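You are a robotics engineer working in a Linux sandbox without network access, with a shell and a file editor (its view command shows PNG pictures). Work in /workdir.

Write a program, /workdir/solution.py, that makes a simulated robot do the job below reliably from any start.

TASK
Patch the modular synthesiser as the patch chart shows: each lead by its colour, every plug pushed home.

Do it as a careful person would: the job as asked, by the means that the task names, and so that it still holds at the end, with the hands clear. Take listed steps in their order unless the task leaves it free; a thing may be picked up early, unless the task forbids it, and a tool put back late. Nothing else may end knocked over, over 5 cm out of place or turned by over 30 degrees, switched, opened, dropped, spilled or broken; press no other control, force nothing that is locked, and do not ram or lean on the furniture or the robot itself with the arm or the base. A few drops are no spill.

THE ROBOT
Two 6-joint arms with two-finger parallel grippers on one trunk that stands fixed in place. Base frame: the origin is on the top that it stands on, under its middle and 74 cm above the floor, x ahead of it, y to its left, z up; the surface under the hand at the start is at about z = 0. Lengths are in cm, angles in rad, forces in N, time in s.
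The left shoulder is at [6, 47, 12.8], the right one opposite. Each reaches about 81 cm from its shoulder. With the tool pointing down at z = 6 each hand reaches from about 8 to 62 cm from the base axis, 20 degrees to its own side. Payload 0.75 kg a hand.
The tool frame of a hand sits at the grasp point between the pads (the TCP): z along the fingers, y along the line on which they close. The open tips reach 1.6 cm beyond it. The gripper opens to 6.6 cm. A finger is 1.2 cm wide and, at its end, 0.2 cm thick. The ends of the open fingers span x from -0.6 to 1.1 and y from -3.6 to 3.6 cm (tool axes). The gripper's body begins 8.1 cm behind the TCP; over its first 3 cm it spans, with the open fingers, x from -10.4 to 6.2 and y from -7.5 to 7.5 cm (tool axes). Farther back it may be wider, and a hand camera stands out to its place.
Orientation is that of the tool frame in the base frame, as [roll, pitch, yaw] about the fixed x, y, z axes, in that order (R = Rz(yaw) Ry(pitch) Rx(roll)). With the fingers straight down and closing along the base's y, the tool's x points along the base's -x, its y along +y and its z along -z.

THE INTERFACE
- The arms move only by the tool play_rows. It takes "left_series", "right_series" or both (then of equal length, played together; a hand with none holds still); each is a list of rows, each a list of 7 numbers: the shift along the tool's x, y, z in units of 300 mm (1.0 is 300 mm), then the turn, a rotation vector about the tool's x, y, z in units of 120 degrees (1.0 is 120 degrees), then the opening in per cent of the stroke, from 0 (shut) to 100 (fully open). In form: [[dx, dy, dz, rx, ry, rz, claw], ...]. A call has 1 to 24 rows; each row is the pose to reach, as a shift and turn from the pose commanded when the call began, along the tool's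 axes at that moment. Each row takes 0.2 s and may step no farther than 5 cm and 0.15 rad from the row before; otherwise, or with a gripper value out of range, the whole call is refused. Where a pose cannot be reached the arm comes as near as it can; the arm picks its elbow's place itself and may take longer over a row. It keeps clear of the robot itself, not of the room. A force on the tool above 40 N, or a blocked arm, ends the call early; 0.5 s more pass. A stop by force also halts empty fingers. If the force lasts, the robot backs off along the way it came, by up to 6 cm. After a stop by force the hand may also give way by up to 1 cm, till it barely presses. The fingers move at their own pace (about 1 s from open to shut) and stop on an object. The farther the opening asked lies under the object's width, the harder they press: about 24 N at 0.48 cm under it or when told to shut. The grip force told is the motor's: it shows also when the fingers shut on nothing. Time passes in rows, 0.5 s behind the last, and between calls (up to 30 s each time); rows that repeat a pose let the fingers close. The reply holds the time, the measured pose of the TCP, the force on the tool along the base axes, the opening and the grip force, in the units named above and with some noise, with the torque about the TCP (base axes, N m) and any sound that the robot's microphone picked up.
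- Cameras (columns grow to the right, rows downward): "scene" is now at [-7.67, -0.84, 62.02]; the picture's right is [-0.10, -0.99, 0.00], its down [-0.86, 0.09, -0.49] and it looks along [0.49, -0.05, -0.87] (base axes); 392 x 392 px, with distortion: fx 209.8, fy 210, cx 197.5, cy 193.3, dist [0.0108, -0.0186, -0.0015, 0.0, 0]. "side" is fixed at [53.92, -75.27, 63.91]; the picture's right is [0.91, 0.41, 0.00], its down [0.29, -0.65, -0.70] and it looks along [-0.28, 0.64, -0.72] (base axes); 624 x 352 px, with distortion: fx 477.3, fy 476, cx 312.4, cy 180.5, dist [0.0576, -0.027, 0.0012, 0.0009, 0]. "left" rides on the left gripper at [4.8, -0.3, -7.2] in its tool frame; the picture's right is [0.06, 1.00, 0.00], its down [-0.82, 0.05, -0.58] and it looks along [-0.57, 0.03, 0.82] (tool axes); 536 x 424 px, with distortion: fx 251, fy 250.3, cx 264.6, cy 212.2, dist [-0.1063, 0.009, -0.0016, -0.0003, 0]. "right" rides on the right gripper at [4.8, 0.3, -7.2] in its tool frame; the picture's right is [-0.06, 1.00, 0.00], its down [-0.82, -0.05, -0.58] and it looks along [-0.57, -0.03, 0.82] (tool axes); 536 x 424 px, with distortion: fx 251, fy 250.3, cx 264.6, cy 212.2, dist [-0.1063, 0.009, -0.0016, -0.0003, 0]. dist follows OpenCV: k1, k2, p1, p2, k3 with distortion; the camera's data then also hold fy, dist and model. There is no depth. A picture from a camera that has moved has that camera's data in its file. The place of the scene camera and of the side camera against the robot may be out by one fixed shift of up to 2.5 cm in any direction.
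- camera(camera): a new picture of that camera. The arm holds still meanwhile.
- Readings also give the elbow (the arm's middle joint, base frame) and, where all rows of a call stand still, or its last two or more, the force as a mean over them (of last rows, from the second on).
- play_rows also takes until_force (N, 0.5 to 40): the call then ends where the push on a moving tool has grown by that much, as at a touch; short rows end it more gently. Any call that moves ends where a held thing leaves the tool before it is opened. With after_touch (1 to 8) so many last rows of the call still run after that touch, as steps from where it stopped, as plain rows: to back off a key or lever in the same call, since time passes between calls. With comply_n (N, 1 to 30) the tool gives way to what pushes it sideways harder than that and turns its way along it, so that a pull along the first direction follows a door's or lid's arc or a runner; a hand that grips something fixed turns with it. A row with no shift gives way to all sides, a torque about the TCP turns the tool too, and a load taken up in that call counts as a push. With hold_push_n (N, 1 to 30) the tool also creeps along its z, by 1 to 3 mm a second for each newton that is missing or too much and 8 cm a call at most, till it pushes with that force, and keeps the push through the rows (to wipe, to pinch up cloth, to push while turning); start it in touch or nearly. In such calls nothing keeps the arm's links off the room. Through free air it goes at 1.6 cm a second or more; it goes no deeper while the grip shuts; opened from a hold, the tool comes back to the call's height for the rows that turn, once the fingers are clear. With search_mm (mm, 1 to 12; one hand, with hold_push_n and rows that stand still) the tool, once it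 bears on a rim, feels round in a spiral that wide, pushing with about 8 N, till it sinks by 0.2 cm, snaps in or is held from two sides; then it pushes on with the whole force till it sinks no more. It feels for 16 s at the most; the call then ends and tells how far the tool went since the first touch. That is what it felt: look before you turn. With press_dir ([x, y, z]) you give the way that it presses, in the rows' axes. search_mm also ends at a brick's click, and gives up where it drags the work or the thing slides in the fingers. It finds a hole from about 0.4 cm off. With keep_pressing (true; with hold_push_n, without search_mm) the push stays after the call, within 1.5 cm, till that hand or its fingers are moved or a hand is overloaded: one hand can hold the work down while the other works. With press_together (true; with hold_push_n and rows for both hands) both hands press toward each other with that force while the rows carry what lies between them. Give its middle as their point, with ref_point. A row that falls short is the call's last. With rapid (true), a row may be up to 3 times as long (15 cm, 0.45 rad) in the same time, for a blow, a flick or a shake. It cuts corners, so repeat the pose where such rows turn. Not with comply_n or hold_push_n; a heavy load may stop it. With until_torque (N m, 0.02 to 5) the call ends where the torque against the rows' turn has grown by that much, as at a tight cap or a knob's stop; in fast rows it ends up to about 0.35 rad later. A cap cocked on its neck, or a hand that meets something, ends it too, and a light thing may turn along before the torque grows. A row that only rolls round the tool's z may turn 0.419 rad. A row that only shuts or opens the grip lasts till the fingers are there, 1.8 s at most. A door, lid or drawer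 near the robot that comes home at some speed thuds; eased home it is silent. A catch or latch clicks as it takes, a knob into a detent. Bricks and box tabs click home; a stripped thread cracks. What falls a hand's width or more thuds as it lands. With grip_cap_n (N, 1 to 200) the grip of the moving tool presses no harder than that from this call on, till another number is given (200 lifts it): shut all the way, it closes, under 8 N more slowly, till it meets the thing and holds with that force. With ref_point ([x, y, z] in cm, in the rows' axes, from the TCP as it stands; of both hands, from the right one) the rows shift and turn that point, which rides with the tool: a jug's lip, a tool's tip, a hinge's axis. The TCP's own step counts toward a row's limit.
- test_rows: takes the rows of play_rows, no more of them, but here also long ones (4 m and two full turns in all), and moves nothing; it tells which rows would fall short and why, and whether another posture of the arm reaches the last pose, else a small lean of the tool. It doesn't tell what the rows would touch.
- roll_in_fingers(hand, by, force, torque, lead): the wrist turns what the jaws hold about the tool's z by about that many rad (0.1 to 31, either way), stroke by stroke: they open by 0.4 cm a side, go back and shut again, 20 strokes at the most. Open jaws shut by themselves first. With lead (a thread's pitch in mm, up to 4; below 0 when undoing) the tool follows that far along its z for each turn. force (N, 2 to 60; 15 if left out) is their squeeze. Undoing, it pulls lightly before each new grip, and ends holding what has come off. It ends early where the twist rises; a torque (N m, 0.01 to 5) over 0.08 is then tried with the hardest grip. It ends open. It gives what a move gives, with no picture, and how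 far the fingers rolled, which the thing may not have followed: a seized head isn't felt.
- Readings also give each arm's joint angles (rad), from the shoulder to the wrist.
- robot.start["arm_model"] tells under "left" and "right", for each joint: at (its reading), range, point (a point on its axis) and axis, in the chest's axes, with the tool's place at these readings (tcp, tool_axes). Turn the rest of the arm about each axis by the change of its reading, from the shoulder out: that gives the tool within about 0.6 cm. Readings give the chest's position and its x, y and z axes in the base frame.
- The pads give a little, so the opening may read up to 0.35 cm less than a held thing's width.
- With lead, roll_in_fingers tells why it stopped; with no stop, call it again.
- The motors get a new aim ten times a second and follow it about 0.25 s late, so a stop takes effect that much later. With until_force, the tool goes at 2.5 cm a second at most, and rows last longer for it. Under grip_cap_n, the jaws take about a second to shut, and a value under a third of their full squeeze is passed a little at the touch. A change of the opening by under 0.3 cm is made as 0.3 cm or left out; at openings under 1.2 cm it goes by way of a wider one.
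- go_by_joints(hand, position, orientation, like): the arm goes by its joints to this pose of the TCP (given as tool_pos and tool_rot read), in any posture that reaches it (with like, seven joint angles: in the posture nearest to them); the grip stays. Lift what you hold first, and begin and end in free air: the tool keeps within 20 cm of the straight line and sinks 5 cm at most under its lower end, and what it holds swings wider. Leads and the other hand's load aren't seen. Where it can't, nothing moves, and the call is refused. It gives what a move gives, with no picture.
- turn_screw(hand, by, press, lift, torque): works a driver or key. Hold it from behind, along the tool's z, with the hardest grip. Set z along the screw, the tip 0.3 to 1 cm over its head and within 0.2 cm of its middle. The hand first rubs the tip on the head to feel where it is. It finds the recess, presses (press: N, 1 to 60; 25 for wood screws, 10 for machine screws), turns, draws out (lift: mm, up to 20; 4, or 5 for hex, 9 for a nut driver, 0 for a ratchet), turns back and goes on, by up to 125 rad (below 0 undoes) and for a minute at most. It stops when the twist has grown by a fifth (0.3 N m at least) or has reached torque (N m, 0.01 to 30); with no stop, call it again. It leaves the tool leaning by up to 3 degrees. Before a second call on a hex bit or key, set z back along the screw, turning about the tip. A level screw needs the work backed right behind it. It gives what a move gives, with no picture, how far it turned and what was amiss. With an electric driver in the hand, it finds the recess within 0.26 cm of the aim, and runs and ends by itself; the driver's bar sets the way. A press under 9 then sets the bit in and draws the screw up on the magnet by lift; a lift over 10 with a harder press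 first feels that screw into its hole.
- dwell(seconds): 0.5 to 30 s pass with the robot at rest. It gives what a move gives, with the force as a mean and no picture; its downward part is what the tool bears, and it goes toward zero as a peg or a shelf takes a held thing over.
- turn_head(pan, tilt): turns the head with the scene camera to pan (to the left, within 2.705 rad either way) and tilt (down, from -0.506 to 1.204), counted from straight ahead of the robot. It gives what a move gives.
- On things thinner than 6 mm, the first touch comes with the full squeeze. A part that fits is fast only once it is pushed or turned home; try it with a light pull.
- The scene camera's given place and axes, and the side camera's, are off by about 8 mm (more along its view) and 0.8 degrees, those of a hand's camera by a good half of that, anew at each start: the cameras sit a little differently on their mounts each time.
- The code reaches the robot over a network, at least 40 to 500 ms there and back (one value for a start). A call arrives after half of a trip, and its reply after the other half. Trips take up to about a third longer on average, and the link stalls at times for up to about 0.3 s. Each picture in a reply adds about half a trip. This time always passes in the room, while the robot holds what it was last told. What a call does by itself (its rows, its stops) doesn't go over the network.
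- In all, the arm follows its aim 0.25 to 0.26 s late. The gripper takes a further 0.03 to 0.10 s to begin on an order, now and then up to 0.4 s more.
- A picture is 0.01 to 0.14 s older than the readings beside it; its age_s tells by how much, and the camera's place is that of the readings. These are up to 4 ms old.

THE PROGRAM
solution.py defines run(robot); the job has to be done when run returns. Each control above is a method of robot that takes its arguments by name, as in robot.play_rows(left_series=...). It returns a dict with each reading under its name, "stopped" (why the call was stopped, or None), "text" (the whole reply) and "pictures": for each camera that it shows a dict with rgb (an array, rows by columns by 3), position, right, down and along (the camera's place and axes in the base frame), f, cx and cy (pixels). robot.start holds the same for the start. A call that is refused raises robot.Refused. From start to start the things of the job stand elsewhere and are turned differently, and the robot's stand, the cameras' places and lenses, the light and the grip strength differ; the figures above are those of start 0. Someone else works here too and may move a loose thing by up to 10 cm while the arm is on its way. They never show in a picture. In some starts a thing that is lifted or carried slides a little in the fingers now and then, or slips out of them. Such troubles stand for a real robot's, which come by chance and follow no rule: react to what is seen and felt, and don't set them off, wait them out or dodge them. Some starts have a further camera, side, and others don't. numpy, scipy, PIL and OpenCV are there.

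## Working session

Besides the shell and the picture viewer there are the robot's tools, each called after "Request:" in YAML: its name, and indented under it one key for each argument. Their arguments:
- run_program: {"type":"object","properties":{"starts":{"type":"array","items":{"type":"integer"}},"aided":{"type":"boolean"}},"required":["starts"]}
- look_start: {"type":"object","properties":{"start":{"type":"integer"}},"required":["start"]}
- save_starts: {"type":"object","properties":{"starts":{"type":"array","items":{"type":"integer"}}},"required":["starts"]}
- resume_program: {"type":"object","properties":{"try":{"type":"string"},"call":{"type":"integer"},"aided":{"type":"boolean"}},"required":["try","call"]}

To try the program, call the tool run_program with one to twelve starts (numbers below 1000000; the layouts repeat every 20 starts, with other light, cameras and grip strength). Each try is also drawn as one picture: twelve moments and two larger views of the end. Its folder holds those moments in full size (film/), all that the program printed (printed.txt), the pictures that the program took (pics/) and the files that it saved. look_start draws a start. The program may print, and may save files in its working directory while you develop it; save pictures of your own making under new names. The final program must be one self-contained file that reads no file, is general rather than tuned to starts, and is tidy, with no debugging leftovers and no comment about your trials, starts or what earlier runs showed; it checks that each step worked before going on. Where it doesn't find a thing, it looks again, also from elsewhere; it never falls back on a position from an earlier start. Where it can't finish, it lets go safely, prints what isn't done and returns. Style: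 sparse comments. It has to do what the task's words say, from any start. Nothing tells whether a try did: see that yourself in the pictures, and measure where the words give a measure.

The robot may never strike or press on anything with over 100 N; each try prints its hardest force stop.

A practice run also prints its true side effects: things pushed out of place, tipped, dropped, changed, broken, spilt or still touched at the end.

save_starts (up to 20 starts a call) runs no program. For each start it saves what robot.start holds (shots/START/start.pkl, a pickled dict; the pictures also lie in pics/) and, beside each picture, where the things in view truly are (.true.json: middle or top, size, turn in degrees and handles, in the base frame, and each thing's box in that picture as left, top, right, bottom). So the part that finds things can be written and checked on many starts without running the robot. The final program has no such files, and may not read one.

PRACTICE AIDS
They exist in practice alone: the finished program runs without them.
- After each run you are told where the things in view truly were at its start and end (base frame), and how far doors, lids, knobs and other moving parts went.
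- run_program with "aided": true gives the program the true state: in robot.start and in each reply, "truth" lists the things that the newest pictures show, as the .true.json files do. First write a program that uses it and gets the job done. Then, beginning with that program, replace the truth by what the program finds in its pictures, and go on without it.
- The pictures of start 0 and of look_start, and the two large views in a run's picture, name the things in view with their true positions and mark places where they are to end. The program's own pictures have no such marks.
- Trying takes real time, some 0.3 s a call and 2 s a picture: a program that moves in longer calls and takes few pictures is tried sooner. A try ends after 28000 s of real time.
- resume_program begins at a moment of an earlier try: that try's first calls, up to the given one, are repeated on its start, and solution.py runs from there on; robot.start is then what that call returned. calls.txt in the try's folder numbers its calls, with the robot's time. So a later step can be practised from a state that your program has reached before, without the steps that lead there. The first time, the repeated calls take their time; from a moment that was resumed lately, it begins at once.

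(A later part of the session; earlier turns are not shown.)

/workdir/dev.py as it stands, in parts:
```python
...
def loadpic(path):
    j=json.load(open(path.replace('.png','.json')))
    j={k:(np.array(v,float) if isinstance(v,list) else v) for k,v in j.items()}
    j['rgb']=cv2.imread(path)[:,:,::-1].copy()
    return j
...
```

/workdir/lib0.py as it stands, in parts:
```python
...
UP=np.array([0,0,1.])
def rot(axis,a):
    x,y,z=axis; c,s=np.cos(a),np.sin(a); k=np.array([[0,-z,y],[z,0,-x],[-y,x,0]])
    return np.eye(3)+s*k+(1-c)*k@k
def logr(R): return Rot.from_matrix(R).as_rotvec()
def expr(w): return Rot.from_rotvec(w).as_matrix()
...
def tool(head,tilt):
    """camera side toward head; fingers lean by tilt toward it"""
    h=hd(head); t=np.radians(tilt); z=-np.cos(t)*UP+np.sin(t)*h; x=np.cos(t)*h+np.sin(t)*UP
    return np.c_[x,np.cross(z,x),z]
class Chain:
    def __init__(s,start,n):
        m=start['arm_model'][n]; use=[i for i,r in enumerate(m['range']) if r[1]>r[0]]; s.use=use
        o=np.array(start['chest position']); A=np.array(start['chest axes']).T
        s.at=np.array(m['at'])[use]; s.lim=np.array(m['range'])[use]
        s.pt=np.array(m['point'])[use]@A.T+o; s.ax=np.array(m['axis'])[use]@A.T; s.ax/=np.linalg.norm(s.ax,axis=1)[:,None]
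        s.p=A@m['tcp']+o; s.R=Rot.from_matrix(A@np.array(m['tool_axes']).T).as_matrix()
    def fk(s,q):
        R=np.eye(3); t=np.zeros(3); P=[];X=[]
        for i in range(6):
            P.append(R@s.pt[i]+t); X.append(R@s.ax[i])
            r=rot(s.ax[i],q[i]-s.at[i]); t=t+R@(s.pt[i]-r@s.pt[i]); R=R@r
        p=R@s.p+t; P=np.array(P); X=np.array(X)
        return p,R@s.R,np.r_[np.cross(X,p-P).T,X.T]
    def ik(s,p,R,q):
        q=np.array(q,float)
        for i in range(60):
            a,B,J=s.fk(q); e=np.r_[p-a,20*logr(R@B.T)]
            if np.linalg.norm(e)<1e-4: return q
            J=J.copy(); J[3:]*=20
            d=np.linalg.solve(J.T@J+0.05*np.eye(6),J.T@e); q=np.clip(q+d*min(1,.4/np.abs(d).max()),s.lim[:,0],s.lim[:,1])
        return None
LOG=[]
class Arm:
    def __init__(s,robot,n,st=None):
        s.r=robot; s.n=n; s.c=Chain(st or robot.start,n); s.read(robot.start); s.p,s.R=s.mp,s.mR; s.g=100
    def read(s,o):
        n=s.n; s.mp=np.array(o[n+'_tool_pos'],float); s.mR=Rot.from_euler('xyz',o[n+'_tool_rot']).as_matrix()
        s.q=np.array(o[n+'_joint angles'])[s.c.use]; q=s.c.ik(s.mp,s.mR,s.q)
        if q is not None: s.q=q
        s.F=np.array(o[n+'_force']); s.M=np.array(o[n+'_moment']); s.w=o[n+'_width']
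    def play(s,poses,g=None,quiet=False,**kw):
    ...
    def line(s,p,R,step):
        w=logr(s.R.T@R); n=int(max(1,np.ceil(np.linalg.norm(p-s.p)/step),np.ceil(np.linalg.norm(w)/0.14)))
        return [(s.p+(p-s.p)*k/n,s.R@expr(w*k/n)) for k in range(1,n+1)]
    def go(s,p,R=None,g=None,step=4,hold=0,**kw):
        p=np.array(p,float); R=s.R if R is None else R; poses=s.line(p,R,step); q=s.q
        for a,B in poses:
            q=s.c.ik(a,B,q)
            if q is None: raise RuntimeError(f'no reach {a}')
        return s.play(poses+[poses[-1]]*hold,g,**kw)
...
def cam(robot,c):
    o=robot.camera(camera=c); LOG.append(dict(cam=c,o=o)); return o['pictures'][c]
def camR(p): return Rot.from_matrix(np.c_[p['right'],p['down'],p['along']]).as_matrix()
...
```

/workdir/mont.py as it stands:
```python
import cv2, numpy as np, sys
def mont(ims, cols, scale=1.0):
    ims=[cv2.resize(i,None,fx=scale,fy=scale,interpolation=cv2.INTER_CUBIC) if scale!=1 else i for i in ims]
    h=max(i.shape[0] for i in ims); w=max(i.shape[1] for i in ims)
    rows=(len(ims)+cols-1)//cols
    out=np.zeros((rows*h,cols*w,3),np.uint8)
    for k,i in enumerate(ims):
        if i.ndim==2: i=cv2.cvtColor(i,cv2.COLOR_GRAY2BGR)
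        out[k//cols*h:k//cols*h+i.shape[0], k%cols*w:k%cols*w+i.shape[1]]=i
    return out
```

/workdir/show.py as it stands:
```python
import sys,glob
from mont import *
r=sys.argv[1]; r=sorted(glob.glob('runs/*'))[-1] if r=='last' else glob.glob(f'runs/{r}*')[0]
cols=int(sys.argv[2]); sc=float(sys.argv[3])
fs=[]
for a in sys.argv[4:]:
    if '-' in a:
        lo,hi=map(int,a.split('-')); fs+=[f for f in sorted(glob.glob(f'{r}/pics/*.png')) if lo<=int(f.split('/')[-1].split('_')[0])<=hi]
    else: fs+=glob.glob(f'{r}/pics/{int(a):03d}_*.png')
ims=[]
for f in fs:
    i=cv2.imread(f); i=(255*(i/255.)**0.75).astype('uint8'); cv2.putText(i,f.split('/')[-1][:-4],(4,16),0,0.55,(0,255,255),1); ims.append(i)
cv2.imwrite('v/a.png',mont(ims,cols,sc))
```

View /workdir/v/a.png

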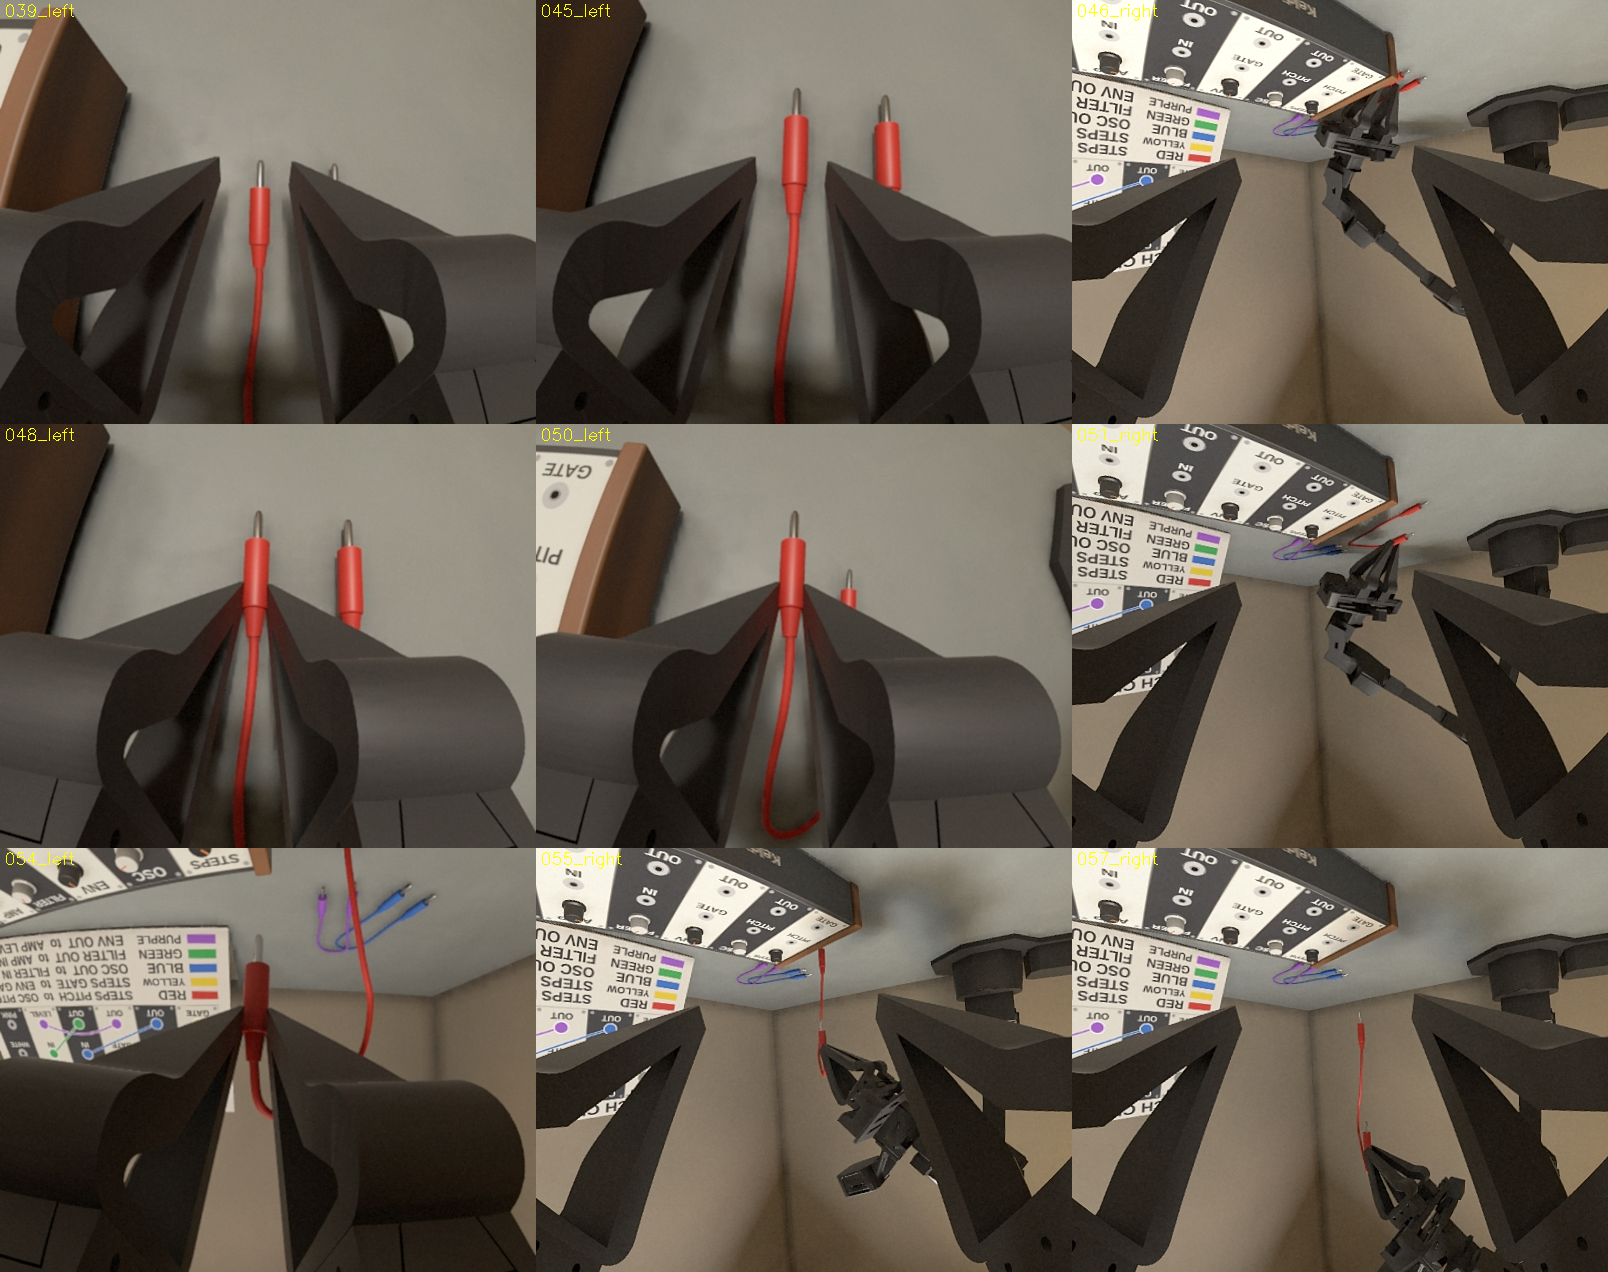

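```bash
cd /workdir; cat > panel.py <<'E'
PITCH, ROWS, HALF_V, PANEL_Z = 5.08, (0.1, -4.1), 6.4, 4.7

def jack_point(jack):
    return np.array([(jack[0] - 2.5) * PITCH, ROWS[jack[1]], 0.0])

def panel_edges():
    """Edge points of the face plate, their normals toward the lighter side, and their room."""
    out = []
    for i in range(6):
        u, light = (i - 2.5) * PITCH, i % 2 == 0
        sign = -1 if light else 1
        if i < 5:
            out += [(u + PITCH / 2, v, sign, 0, 1.0) for v in np.arange(-6.2, 6.3, 0.4)]
        for v in (-HALF_V, HALF_V) if light else ():
            out += [(u + d, v, 0, -np.sign(v), 0.4) for d in np.arange(-1.75, 1.8, 0.35)]
        discs = [(u, v, 0.7, 20, sign, 0.3) for v in ROWS] + [(u, v, 0.23, 8, -1, 0.15) for v in ROWS]
        discs += [(u + d, v, 0.21, 6, sign, 0.12) for d in (-2.1, 2.1) for v in (-6.03, 6.03)]
        for a, b, r, n, s, room in discs:
            for t in np.arange(n) * 2 * np.pi / n:
                out.append((a + r * np.cos(t), b + r * np.sin(t), -s * np.cos(t), -s * np.sin(t), room))
    e = np.array(out)
    zero = np.zeros(len(e))
    return np.c_[e[:, :2], zero], np.c_[e[:, 2:4], zero], e[:, 4]

EDGE_P, EDGE_N, EDGE_ROOM = panel_edges()

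def pixels(pic, X):
    """Pixels of points given in the camera's frame."""
    z = np.maximum(X[..., 2], 1e-3)
    x, y = X[..., 0] / z, X[..., 1] / z
    r2 = np.minimum(x * x + y * y, 3.0)
    k1, k2, p1, p2, k3 = pic['dist']
    f = 1 + r2 * (k1 + r2 * (k2 + r2 * k3))
    return np.stack([(x * f + 2 * p1 * x * y + p2 * (r2 + 2 * x * x)) * pic['f'] + pic['cx'],
                     (y * f + p1 * (r2 + 2 * y * y) + 2 * p2 * x * y) * pic['fy'] + pic['cy']], -1)

def sample(img, px, outside=np.nan):
    flat = np.clip(px, -99, 9999).reshape(-1, 2).astype('f4')
    n = len(flat)
    flat = np.r_[flat, np.zeros((-n % 512, 2), 'f4')].reshape(-1, 512, 2)
    out = cv2.remap(img, flat, None, cv2.INTER_LINEAR, borderMode=cv2.BORDER_CONSTANT, borderValue=(outside,) * 4)
    return out.reshape((-1,) + img.shape[2:])[:n].reshape(px.shape[:-1] + img.shape[2:])

def grey_plate(pic):
    """Log brightness, blanked where something coloured is in the way."""
    rgb = cv2.GaussianBlur(pic['rgb'].astype('f4'), (0, 0), 0.7)
    g = np.log(rgb.mean(2) + 25)
    vivid = (rgb.max(2) - rgb.min(2)) / (rgb.max(2) + 15) > 0.45
    g[cv2.dilate(vivid.astype('u1'), np.ones((5, 5))) > 0] = np.nan
    return g

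def fit_plate(pic, R, t, shift, turn, rounds=5):
    """Camera pose in the panel's frame from a guess that is good to about shift (cm) and turn (rad)."""
    g = grey_plate(pic)
    rng = np.random.default_rng(0)
    pivot = t + R[:, 2] * 10
    sigma = np.array([shift] * 3 + [turn] * 3)

    def pose(x):
        Q = Rot.from_rotvec(x[..., 3:]).as_matrix()
        return Q @ R, pivot + x[..., :3] + Q @ (t - pivot)

    def seen(x, P):
        A, c = pose(x)
        return pixels(pic, (P - c[..., None, :]) @ A)

    wide = np.nonzero(EDGE_ROOM >= 0.3)[0][::2]
    x, cov = np.zeros(6), np.diag(sigma ** 2)
    for k in range(rounds):
        step = EDGE_N[wide] * np.minimum(EDGE_ROOM[wide], 0.9 * 0.6 ** k)[:, None]
        xs = rng.multivariate_normal(x, cov, 700)
        d = sample(g, seen(xs, EDGE_P[wide] + step)) - sample(g, seen(xs, EDGE_P[wide] - step))
        score = np.nansum(np.clip(d, -0.5, 0.5), 1) - 0.5 * ((xs / sigma) ** 2).sum(1)
        best = xs[np.argsort(-score)[:35]]
        x, cov = best[:15].mean(0), np.cov(best.T) * 1.3
    tangent = np.cross(UP, EDGE_N) * 0.02
    for reach in (7, 5, 3, 2, 2, 1.5):
        px = seen(x, EDGE_P)
        along = seen(x, EDGE_P + tangent) - px
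        n = np.c_[along[:, 1], -along[:, 0]] / (np.linalg.norm(along, axis=1)[:, None] + 1e-9)
        room = ((seen(x, EDGE_P + EDGE_N * EDGE_ROOM[:, None]) - px) * n).sum(1)
        n *= np.sign(room)[:, None]
        s = np.arange(-reach - 1, reach + 1.1, 0.5)
        prof = sample(g, px[:, None] + s[None, :, None] * n[:, None])
        rise, s = prof[:, 4:] - prof[:, :-4], s[2:-2]
        ok = np.isfinite(rise).all(1) & (np.abs(room) > 1.2)
        rise = np.nan_to_num(rise)
        i = np.clip(np.argmax(rise * (1 - 0.4 * (s / reach) ** 2), 1), 1, len(s) - 2)
        a, b, c = (rise[np.arange(len(i)), i + d] for d in (-1, 0, 1))
        off = s[i] + 0.5 * np.clip(0.5 * (c - a) / np.maximum(2 * b - a - c, 1e-6), -1, 1)
        weight = ok * np.clip(b / 0.25, 0, 1) ** 2 * (b > 0.04)
        J = np.stack([((seen(x + e, EDGE_P) - px) * n).sum(1) for e in np.eye(6) * 1e-4], 1) / 1e-4
        d = np.zeros(6)
        for scale in (reach / 2, reach / 3, reach / 4, reach / 4):
            w = weight / (1 + ((off - J @ d) / scale) ** 2) ** 2
            H = J.T @ (J * w[:, None]) + np.diag(1 / sigma ** 2)
            d = np.linalg.solve(H, J.T @ (w * off) - x / sigma ** 2)
        x = x + d
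    hit = (weight > 0.1) & (np.abs(off - J @ d) < 0.8)
    return pose(x) + (int(hit.sum()), hit.sum() / max(ok.sum(), 1), px[hit], px[ok & ~hit])
E
cat > tpanel.py <<'E'
from dev import *
import time,sys
exec(open('lib0.py').read()); exec(open('panel.py').read())
A=rot(UP,np.radians(-77)); C=np.array([30.2,-3.7,PANEL_Z]); ims=[]
for f in sys.argv[1:]:
    p=loadpic(f); R=A.T@camR(p); t=A.T@(p['position']-C); t0=time.time()
    R1,t1,n,fr,hit,miss=fit_plate(p,R,t,1.2,.05)
    print(f,n,round(fr,2),A@(t1-t),np.degrees(A@logr(R1@R.T)),t1,round(time.time()-t0,2))
    rng=np.random.default_rng(1); E=[]
    for k in range(8):
        R2,t2,n2,fr2,_,_=fit_plate(p,expr(rng.normal(size=3)*.03)@R1,t1+rng.normal(size=3)*.8,1.2,.05); E.append((round(float(np.linalg.norm(t2-t1)),2),n2))
    print('   ',E)
    im=cv2.resize(p['rgb'][:,:,::-1],None,fx=1.5,fy=1.5)
    for P,c in ((hit,(0,255,0)),(miss,(0,0,255))):
        for x in P: cv2.circle(im,tuple(((x+.5)*1.5-.5).round().astype(int)),1,c,-1)
    ims.append(im)
cv2.imwrite('v/a.png',mont(ims,2))
E
python3 tpanel.py runs/002_start0/pics/{003_left,036_left,040_right,047_scene}.png runs/003_start0/pics/{055_right,054_left}.png
```

```text
runs/002_start0/pics/003_left.png 430 0.68 [ 1.168  1.046 -0.845] [ 3.025  0.374 -0.754] [-6.359 -5.246 15.965] 0.13
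    [(0.01, 430), (0.02, 427), (0.02, 428), (0.03, 431), (0.03, 430), (0.0, 429), (0.0, 432), (0.01, 433)]
runs/002_start0/pics/036_left.png 408 0.59 [ 0.858  1.497 -0.79 ] [ 1.597 -0.273 -1.323] [-4.639 -2.236 20.09 ] 0.13
    [(0.01, 403), (0.02, 405), (0.02, 406), (0.03, 405), (0.05, 405), (0.02, 409), (0.03, 408), (0.01, 403)]
runs/002_start0/pics/040_right.png 323 0.88 [-0.706  0.738 -0.295] [-0.278  3.414 -1.473] [ 29.701 -13.165  13.095] 0.12
    [(0.01, 323), (0.03, 323), (0.02, 322), (0.04, 323), (0.04, 323), (0.02, 321), (0.0, 321), (0.01, 321)]
runs/002_start0/pics/047_scene.png 108 0.68 [-0.34   0.21   0.371] [ 1.169 -1.565  0.566] [-11.577 -36.543  57.691] 0.11
    [(1.28, 101), (0.52, 109), (0.33, 107), (1.35, 105), (1.11, 119), (1.95, 90), (1.21, 111), (0.28, 99)]
runs/003_start0/pics/055_right.png 385 0.89 [ 0.288  0.7   -0.039] [ 0.998  1.335 -2.802] [  6.36  -21.349  13.491] 0.13
    [(0.02, 387), (0.01, 385), (0.01, 386), (0.02, 386), (0.03, 391), (0.0, 385), (0.02, 390), (0.01, 389)]
runs/003_start0/pics/054_left.png 51 0.25 [-0.656  0.806 -0.463] [ 1.291 -1.782 -0.513] [-19.171 -11.262  14.167] 0.12
    [(0.45, 56), (1.24, 52), (1.24, 52), (0.23, 50), (1.49, 50), (0.55, 58), (1.37, 57), (1.3, 53)]
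```

View /workdir/v/a.png

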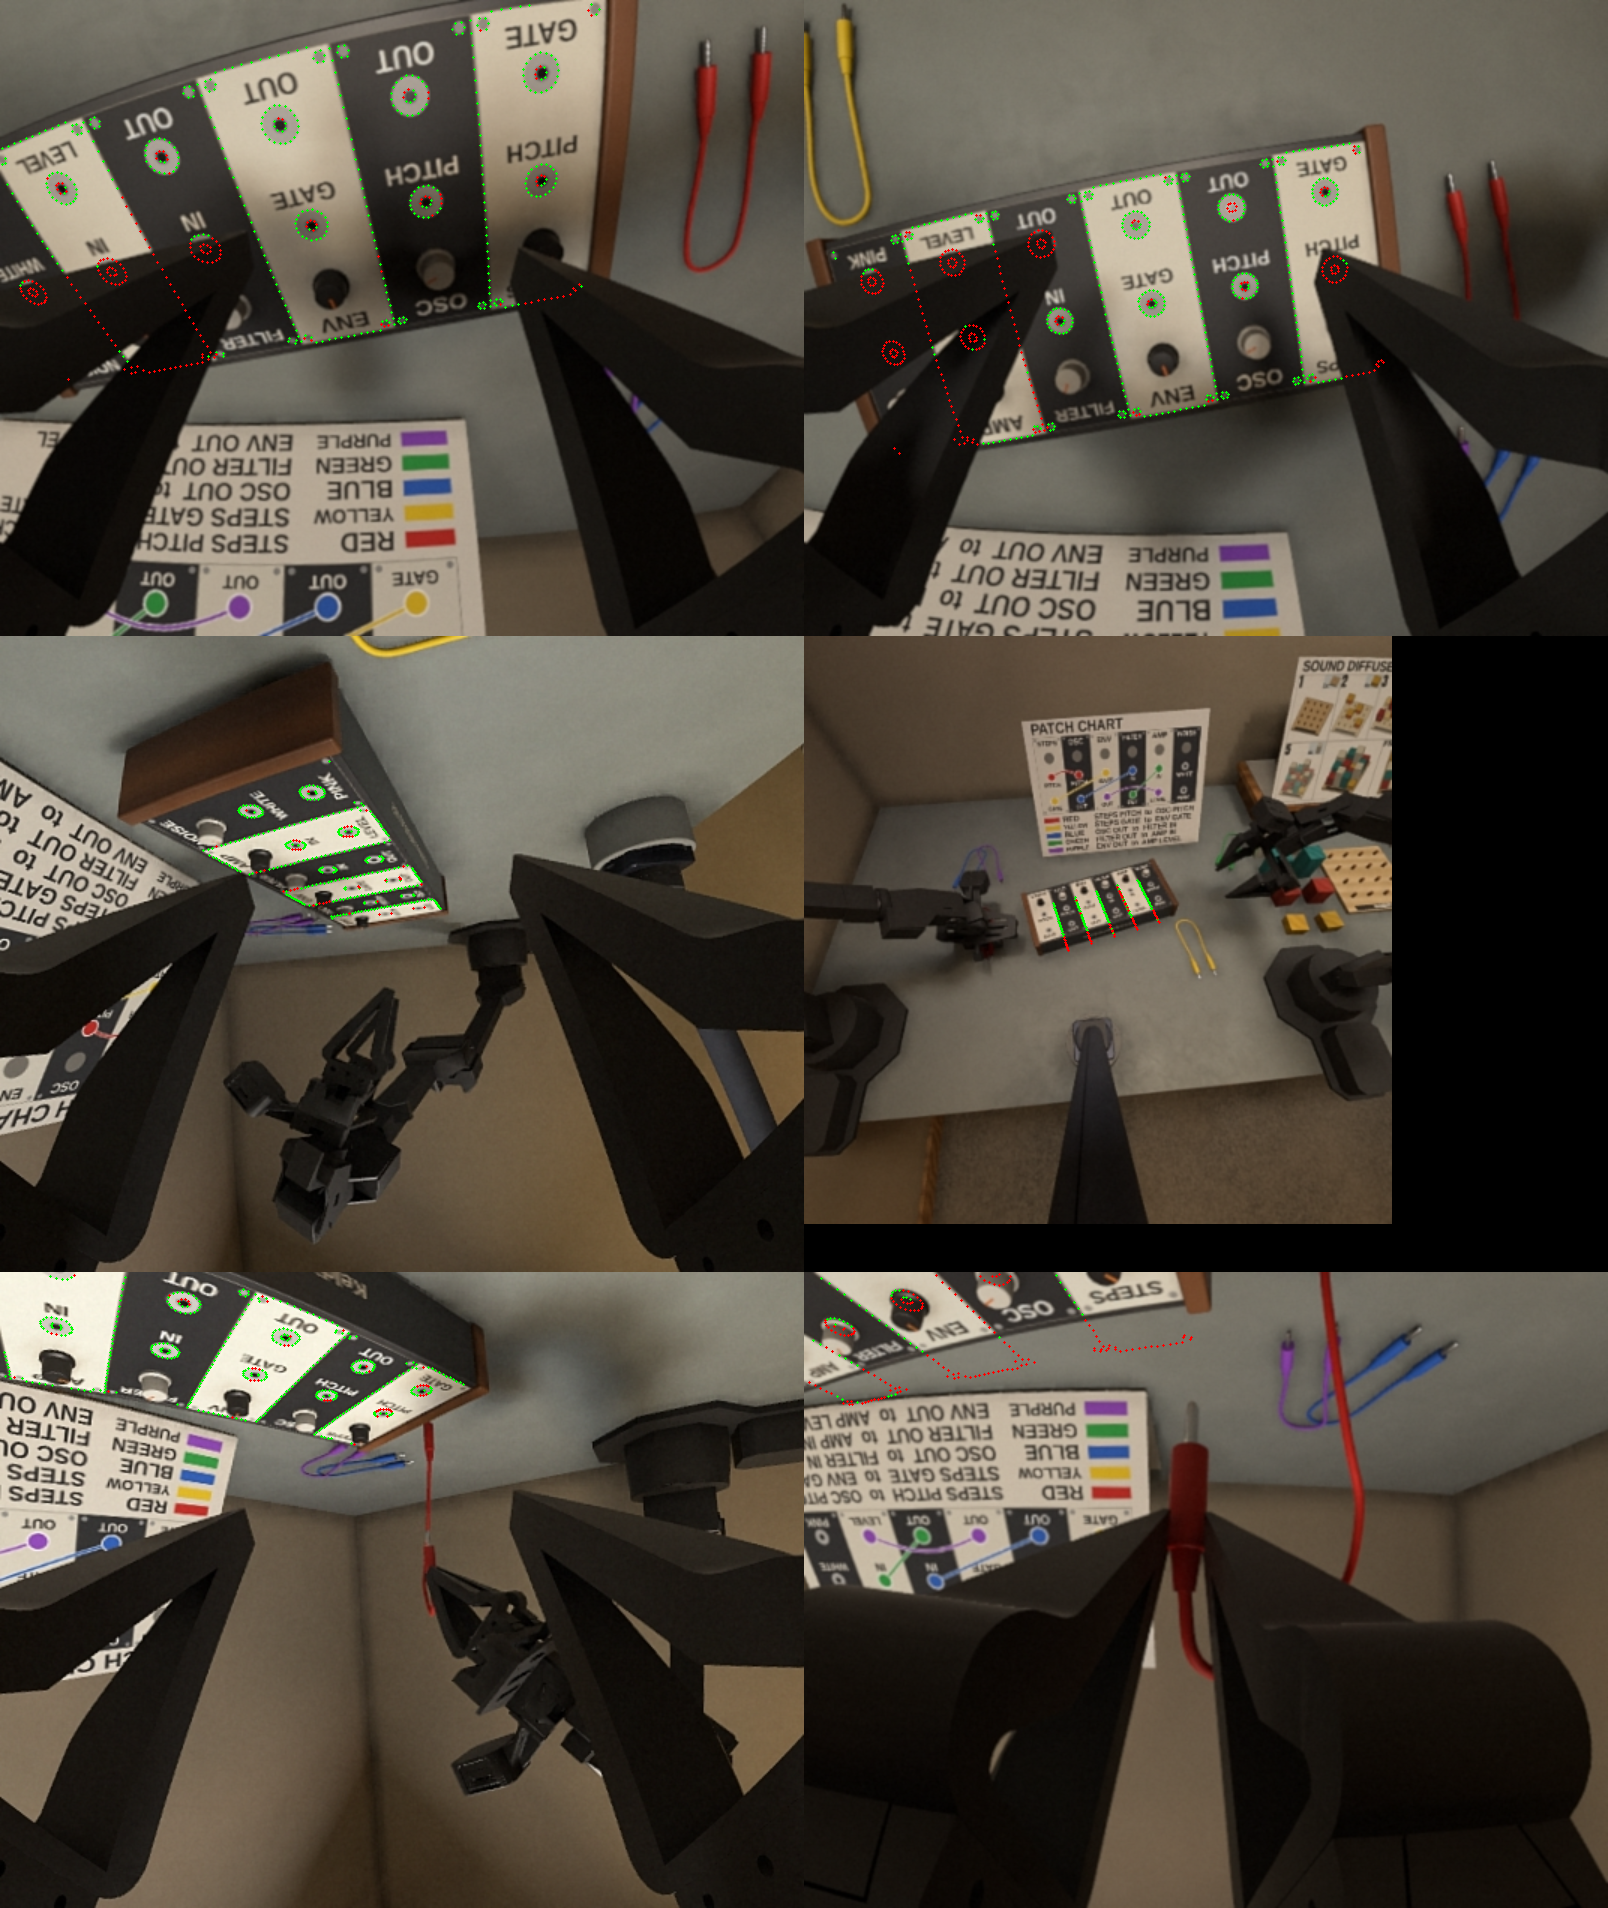

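```bash
cd /workdir; python3 -c "
from mont import *
r='runs/003_start0/pics/'
ims=[cv2.resize(cv2.imread(r+f+'.png')[70:240,215:305],None,fx=6,fy=6,interpolation=cv2.INTER_CUBIC) for f in ('045_left','048_left','054_left')]
cv2.imwrite('v/a.png',mont(ims,3))"
cat > exp.py <<'E'
def run(robot):
  try:
    L,R=Arm(robot,'left'),Arm(robot,'right'); L.g=0
    A=rot(UP,np.radians(-77)); C=np.array([30.2,-3.7,PANEL_Z]); J=jack_point((0,0))
    W=dict(A=A,C=C)
    def look(s=1.2):
        p=cam(robot,'left'); Rc=camR(p); tc=p['position']
        R1,t1,n,fr,_,_=fit_plate(p,W['A'].T@Rc,W['A'].T@(tc-W['C']),s,s/25)
        W['A']=Rc@R1.T; W['C']=tc-W['A']@t1
        # in-hand pose from the pick geometry
        d=cv2.undistortPoints(np.array([[[258.5,115.]]]),np.array([[p['f'],0,p['cx']],[0,p['fy'],p['cy']],[0,0,1]]),p['dist'])[0,0]
        d=L.mR.T@Rc@np.r_[d,1]; c=L.mR.T@(tc-L.mp); dn=np.array([-np.sin(.698),0,np.cos(.698)])
        ax=np.array([np.cos(.698),0,np.sin(.698)]); face=c+d*(1.11-c@dn)/(d@dn); W['tip']=face+1.3*ax; W['ax']=ax
        tip=W['A'].T@(L.mp+L.mR@W['tip']-W['C'])-J
        print('look',n,round(fr,2),'C',W['C'],'tiptool',W['tip'],'tip-jack',tip,'axis',W['A'].T@L.mR@ax)
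        return tip
    def target(h):
        a=L.mR@W['ax']; w=np.cross(a,-W['A'][:,2]); Rn=expr(w)@L.mR
        return W['C']+W['A']@(J+[0,0,h])-Rn@W['tip'],Rn
    def precise(p,Rn):
        qt=L.c.ik(p,Rn,L.q); qc=L.c.ik(L.p,L.R,L.q); qn=qt+(qc-L.q if W.get('same') else 0); W['same']=True
        back=qn+np.array([.012,-.035,-.03,.012,.015,.015])
        ps=[L.c.fk(q)[:2] for q in (back,back,qn+(back-qn)*.5,qn,qn)]
        L.play(L.line(*ps[0],2)+ps[1:])
    R.go([20,-2,14],tool(220,-55))
    L.go(C+A@J+[-2,0,20],tool(180,-50),step=2)
    L.go(C+A@J+[-2,0,8],step=2,hold=2); look()
    precise(*target(2.)); look(.5)
    precise(*target(1.)); look(.3)
    precise(*target(1.)); look(.3); cam(robot,'right')
    L.go(L.p-W['A'][:,2]*2.5,step=.2,until_force=5); look(.3); cam(robot,'right')
    pd=[float(x) for x in L.R.T@-W['A'][:,2]]
    o=L.play([(L.p,L.R)]*6,hold_push_n=12,search_mm=5,press_dir=pd); print(o['text']); L.p,L.R=L.mp,L.mR
    look(.5); cam(robot,'right'); print([t for t in LOG[-1]['o']['truth'] if 'red plug' in t['name']])
  finally:
    pickle.dump(LOG,open('log.pkl','wb'))
E
python3 - <<'E'
s=open('/workdir/lib0.py').read()
s=s.replace("s.c=Chain(st or robot.start,n); s.read(robot.start)","o=robot.start if 't' in robot.start else robot.dwell(seconds=.5); s.c=Chain(MODEL,n); s.read(o)")
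import pickle
st=pickle.load(open('/workdir/shots/0/start.pkl','rb'))
s=s.replace("LOG=[]","LOG=[]\nMODEL="+repr({k:st[k] for k in ('arm_model','chest position','chest axes')}))
open('/workdir/lib0.py','w').write(s)
E
cat lib0.py panel.py exp.py > solution.py
```

```text
(no output)
```

View /workdir/v/a.png

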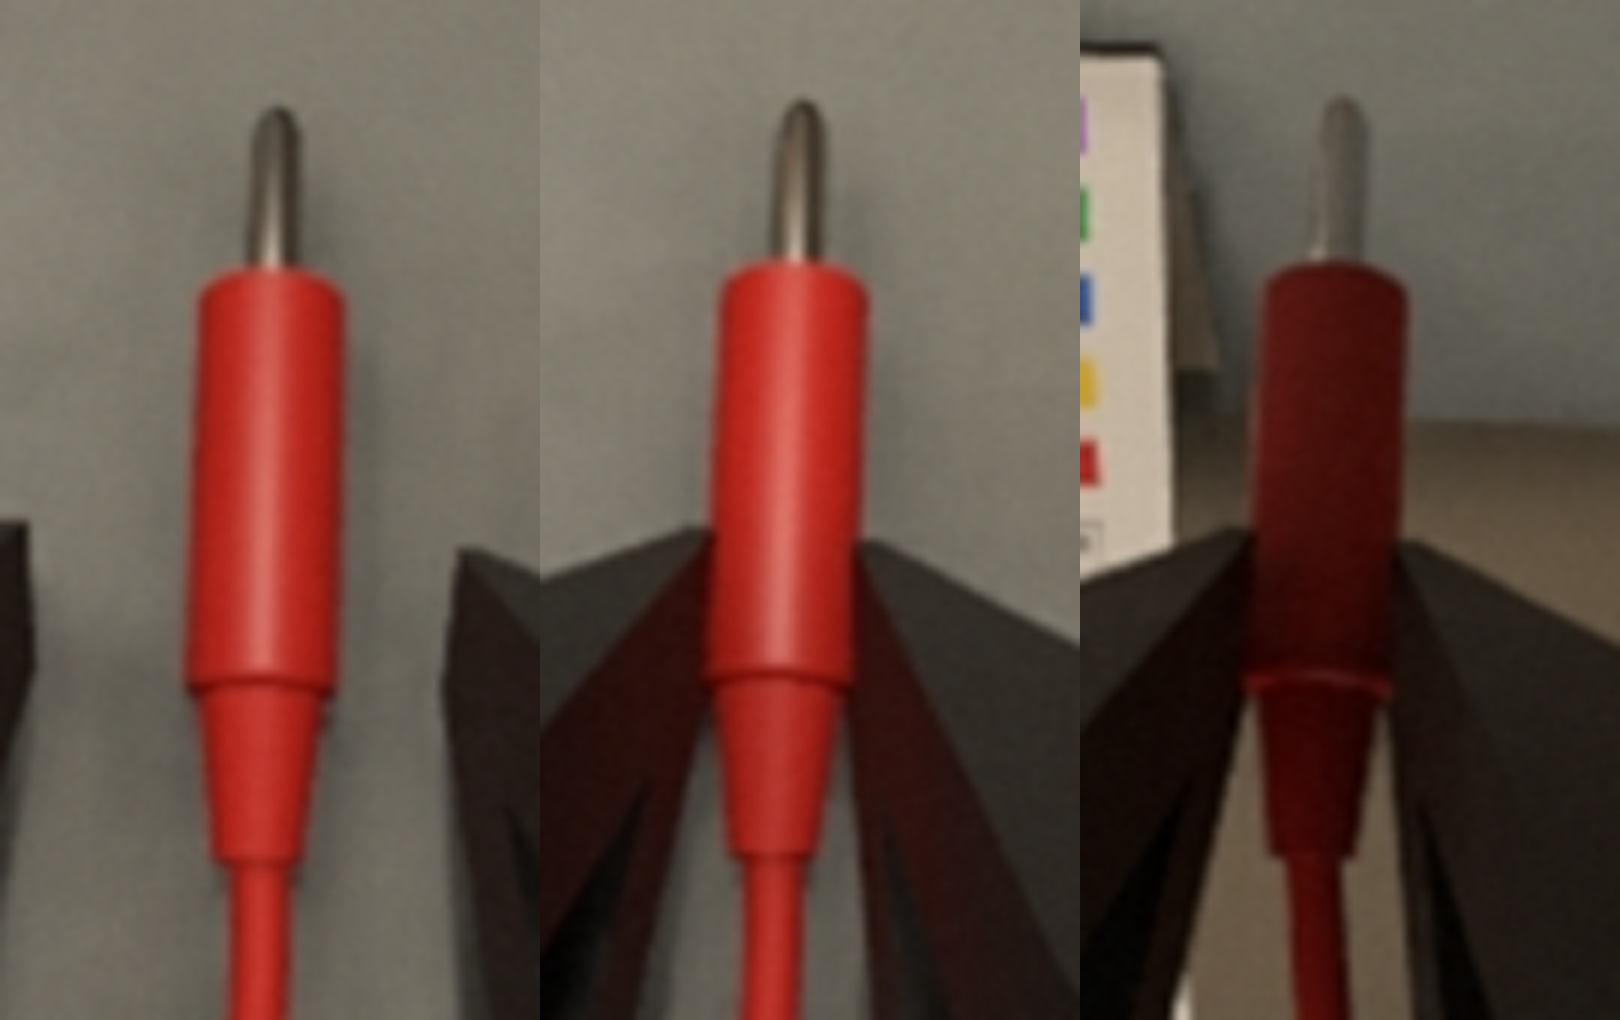

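Request:
resume_program:
  try: "003_start0"
  call: 49
  aided: true

```text
start 0: the program ran to its end; ended at 76 s after 17 calls; force stops 0; side effects: synth red lead b is still touched; picture: runs/004_start0/film.png
truly, at the start (base frame, cm): red synth lead middle [29.1, 23.5, 0.2]; red plug middle [21.3, 22.4, 0.5], turned 112.0 degrees; red plug middle [22.6, 19.0, 0.5], turned 112.0 degrees; yellow synth lead middle [21.3, -23.7, 0.2]; yellow plug middle [13.4, -23.0, 0.5], turned 98.0 degrees; yellow plug middle [13.9, -26.6, 0.5], turned 98.0 degrees; blue synth lead middle [48.4, 27.7, 0.2]; blue plug middle [41.3, 31.3, 0.5], turned 77.0 degrees; blue plug middle [40.5, 27.8, 0.5], turned 76.0 degrees; green synth lead middle [47.9, -41.6, 0.2]; green plug middle [42.3, -36.0, 0.5], turned 58.0 degrees; green plug middle [40.4, -39.1, 0.5], turned 58.0 degrees; purple synth lead middle [49.4, 23.9, 0.4]; purple plug middle [41.4, 23.4, 0.5], turned 105.0 degrees; purple plug middle [42.5, 20.3, 0.5], turned 104.0 degrees; modular synthesiser middle [30.2, -3.7, 3.1], turned -77.0 degrees
truly, at the end (base frame, cm): red synth lead middle [31.7, 11.9, 8.1]; red plug middle [24.8, 7.9, 5.5], turned 131.0 degrees; red plug middle [28.8, 8.5, 7.4], turned 84.0 degrees; yellow synth lead middle [21.3, -23.7, 0.2]; yellow plug middle [13.4, -23.0, 0.5], turned 98.0 degrees; yellow plug middle [13.9, -26.6, 0.5], turned 98.0 degrees; blue synth lead middle [48.4, 27.7, 0.2]; blue plug middle [41.3, 31.3, 0.5], turned 77.0 degrees; blue plug middle [40.5, 27.8, 0.5], turned 76.0 degrees; green synth lead middle [47.9, -41.6, 0.2]; green plug middle [42.3, -36.0, 0.5], turned 58.0 degrees; green plug middle [40.4, -39.1, 0.5],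 turned 58.0 degrees; purple synth lead middle [49.4, 23.9, 0.4]; purple plug middle [41.4, 23.4, 0.5], turned 105.0 degrees; purple plug middle [42.5, 20.3, 0.5], turned 104.0 degrees; modular synthesiser middle [30.2, -3.7, 3.1], turned -77.0 degrees
w 0.84 24.2 []
look 83 0.3 C [31.066 -4.449  4.901] tiptool [ 3.124 -0.33   4.069] tip-jack [ 0.173 -0.129  1.107] axis [ 0.009 -0.004 -1.   ]
57.8 left at [27.51  8.55 10.58] err [ 0.276 -0.405  1.209] [-1.7 -0.1 -0. ] F [-0.5  0.2  2.7] w 0.84 24.0 []
look 84 0.31 C [31.103 -4.454  4.946] tiptool [ 3.099 -0.336  4.049] tip-jack [-0.028 -0.01   1.047] axis [-0.003 -0.    -1.   ]
59.6 left at [27.62  8.48 10.54] err [ 0.484 -0.371  3.665] [-1.3 -0.9 -0.5] F [ 0.2 -1.4  1.1] w 0.84 24.1 ["stopped in row 5 (left hand): the force on the tool changed by as much as was asked; the commanded pose now lies on the row's line, as far along as the tool got"]
look 86 0.32 C [31.086 -4.439  4.919] tiptool [ 3.129 -0.334  4.074] tip-jack [0.071 0.135 1.046] axis [-0.01   0.017 -1.   ]
75.2 left at [26.64  7.77  8.68] err [-0.98 -0.71 -1.86] [ 0.4 -0.3  4.2] F [-0.1 -0.4  2.3] w 0.84 24.2 ['the left tool went since the first touch: [-0.94, -0.73, -1.79]', 'stopped in row 6 (left hand): it sank and bears again, or is held from two sides; the commanded pose is now the measured one']
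t: 75.2
left_tool_pos: [26.64, 7.77, 8.68]
left_tool_rot: [-3.105, 0.853, -3.054]
left_force: [-0.1, -0.4, 2.3]
left_mean force: [-0.31, 1.55, 9.54]
left_moment: [-0.04, 0.19, -0.07]
left_width: 0.84
left_finger_force: 24.2
left_joint angles: [1.431, 0.34, 0.0, 1.843, -0.988, 1.114, 2.039]
left_elbow: [8.21, 31.49, 39.09]
right_tool_pos: [19.99, -2.16, 14.12]
right_tool_rot: [-3.135, 0.954, -2.433]
right_force: [-1.2, 0.1, 0.1]
right_mean force: [0.05, -0.16, -0.42]
right_moment: [0.03, 0.04, 0.03]
right_width: 6.6
right_finger_force: 0.2
right_joint angles: [1.527, 0.11, 0.0, 2.037, -1.272, 0.681, 1.751]
right_elbow: [6.41, -37.78, 41.99]
left joints allow a turn about the tool's z of: [5.061, -0.873]
the left tool went since the first touch: [-0.94, -0.73, -1.79]
chest position: [-0.01, 0.02, 12.79]
chest axes: [[1.0, 0.0, 0.0], [0.0, 1.0, 0.0], [0.0, 0.0, 1.0]]
head pan, tilt: [-0.101, 1.054]
stopped in row 6 (left hand): it sank and bears again, or is held from two sides; the commanded pose is now the measured one
look 85 0.29 C [31.475 -4.385  4.766] tiptool [ 3.108 -0.335  4.056] tip-jack [ 0.361 -1.217 -0.658] axis [-0.019  0.035 -0.999]
[{'name': 'red plug', 'centre': [24.8, 7.9, 5.5], 'size': [1.0, 1.0, 5.0], 'yaw': 131.0, 'tilt': 90, 'foot_top_z': [4.8, 6.1]}, {'name': 'red plug', 'centre': [28.8, 8.5, 7.4], 'size': [1.0, 1.0, 5.0], 'yaw': 84.0, 'tilt': 18, 'foot_top_z': [4.8, 9.9]}]
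```

```bash
cd /workdir; r=$(ls -d runs/* | tail -1); cat $r/printed.txt | cut -c1-260 | head -14; ls $r/pics | grep png; python3 show.py last 3 1.0 1-999
```

```text
48.2 right at [19.86 -2.3  14.05] err [-0.14 -0.3   0.05] [-0.3  0.1  0.5] F [ 0.3 -5.8 -0.4] w 6.6 0.0 []
49.6 left at [25.24  8.53 26.01] err [-0.201 -0.167  1.31 ] [-1.2  0.3 -0.4] F [-0.3 -0.8  4. ] w 0.84 24.2 []
51.8 left at [25.72  8.35 13.92] err [ 0.279 -0.347  1.22 ] [-1.3  0.1 -0.1] F [-1.  -1.6  2.7] w 0.84 23.8 []
look 95 0.32 C [30.917 -4.52   4.824] tiptool [ 3.14  -0.309  4.083] tip-jack [-0.255 -1.456  4.315] axis [-0.002  0.046 -0.999]
53.9 left at [27.5   8.13 12.81] err [ 0.189 -0.289  1.234] [-1.4 -0.   0.1] F [ 0.2 -1.8  2.8] w 0.84 24.3 []
look 78 0.29 C [30.97  -4.548  5.04 ] tiptool [ 3.157 -0.346  4.097] tip-jack [ 0.495 -0.077  3.112] axis [ 0.015 -0.006 -1.   ]
55.7 left at [27.4   8.37 10.68] err [ 0.24  -0.437  1.2  ] [-1.7 -0.1  0. ] F [ 0.  -1.   3.5] w 0.84 24.2 []
look 83 0.3 C [31.066 -4.449  4.901] tiptool [ 3.124 -0.33   4.069] tip-jack [ 0.173 -0.129  1.107] axis [ 0.009 -0.004 -1.   ]
57.8 left at [27.51  8.55 10.58] err [ 0.276 -0.405  1.209] [-1.7 -0.1 -0. ] F [-0.5  0.2  2.7] w 0.84 24.0 []
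look 84 0.31 C [31.103 -4.454  4.946] tiptool [ 3.099 -0.336  4.049] tip-jack [-0.028 -0.01   1.047] axis [-0.003 -0.    -1.   ]
59.6 left at [27.62  8.48 10.54] err [ 0.484 -0.371  3.665] [-1.3 -0.9 -0.5] F [ 0.2 -1.4  1.1] w 0.84 24.1 ["stopped in row 5 (left hand): the force on the tool changed by as much as was asked; the commanded pose now lies on the row's line, as far along as th
look 86 0.32 C [31.086 -4.439  4.919] tiptool [ 3.129 -0.334  4.074] tip-jack [0.071 0.135 1.046] axis [-0.01   0.017 -1.   ]
75.2 left at [26.64  7.77  8.68] err [-0.98 -0.71 -1.86] [ 0.4 -0.3  4.2] F [-0.1 -0.4  2.3] w 0.84 24.2 ['the left tool went since the first touch: [-0.94, -0.73, -1.79]', 'stopped in row 6 (left hand): it sank and bears again, or is held from two sides; the 
t: 75.2
062_left.png
064_left.png
067_left.png
069_left.png
070_right.png
072_left.png
073_right.png
076_left.png
077_right.png
```

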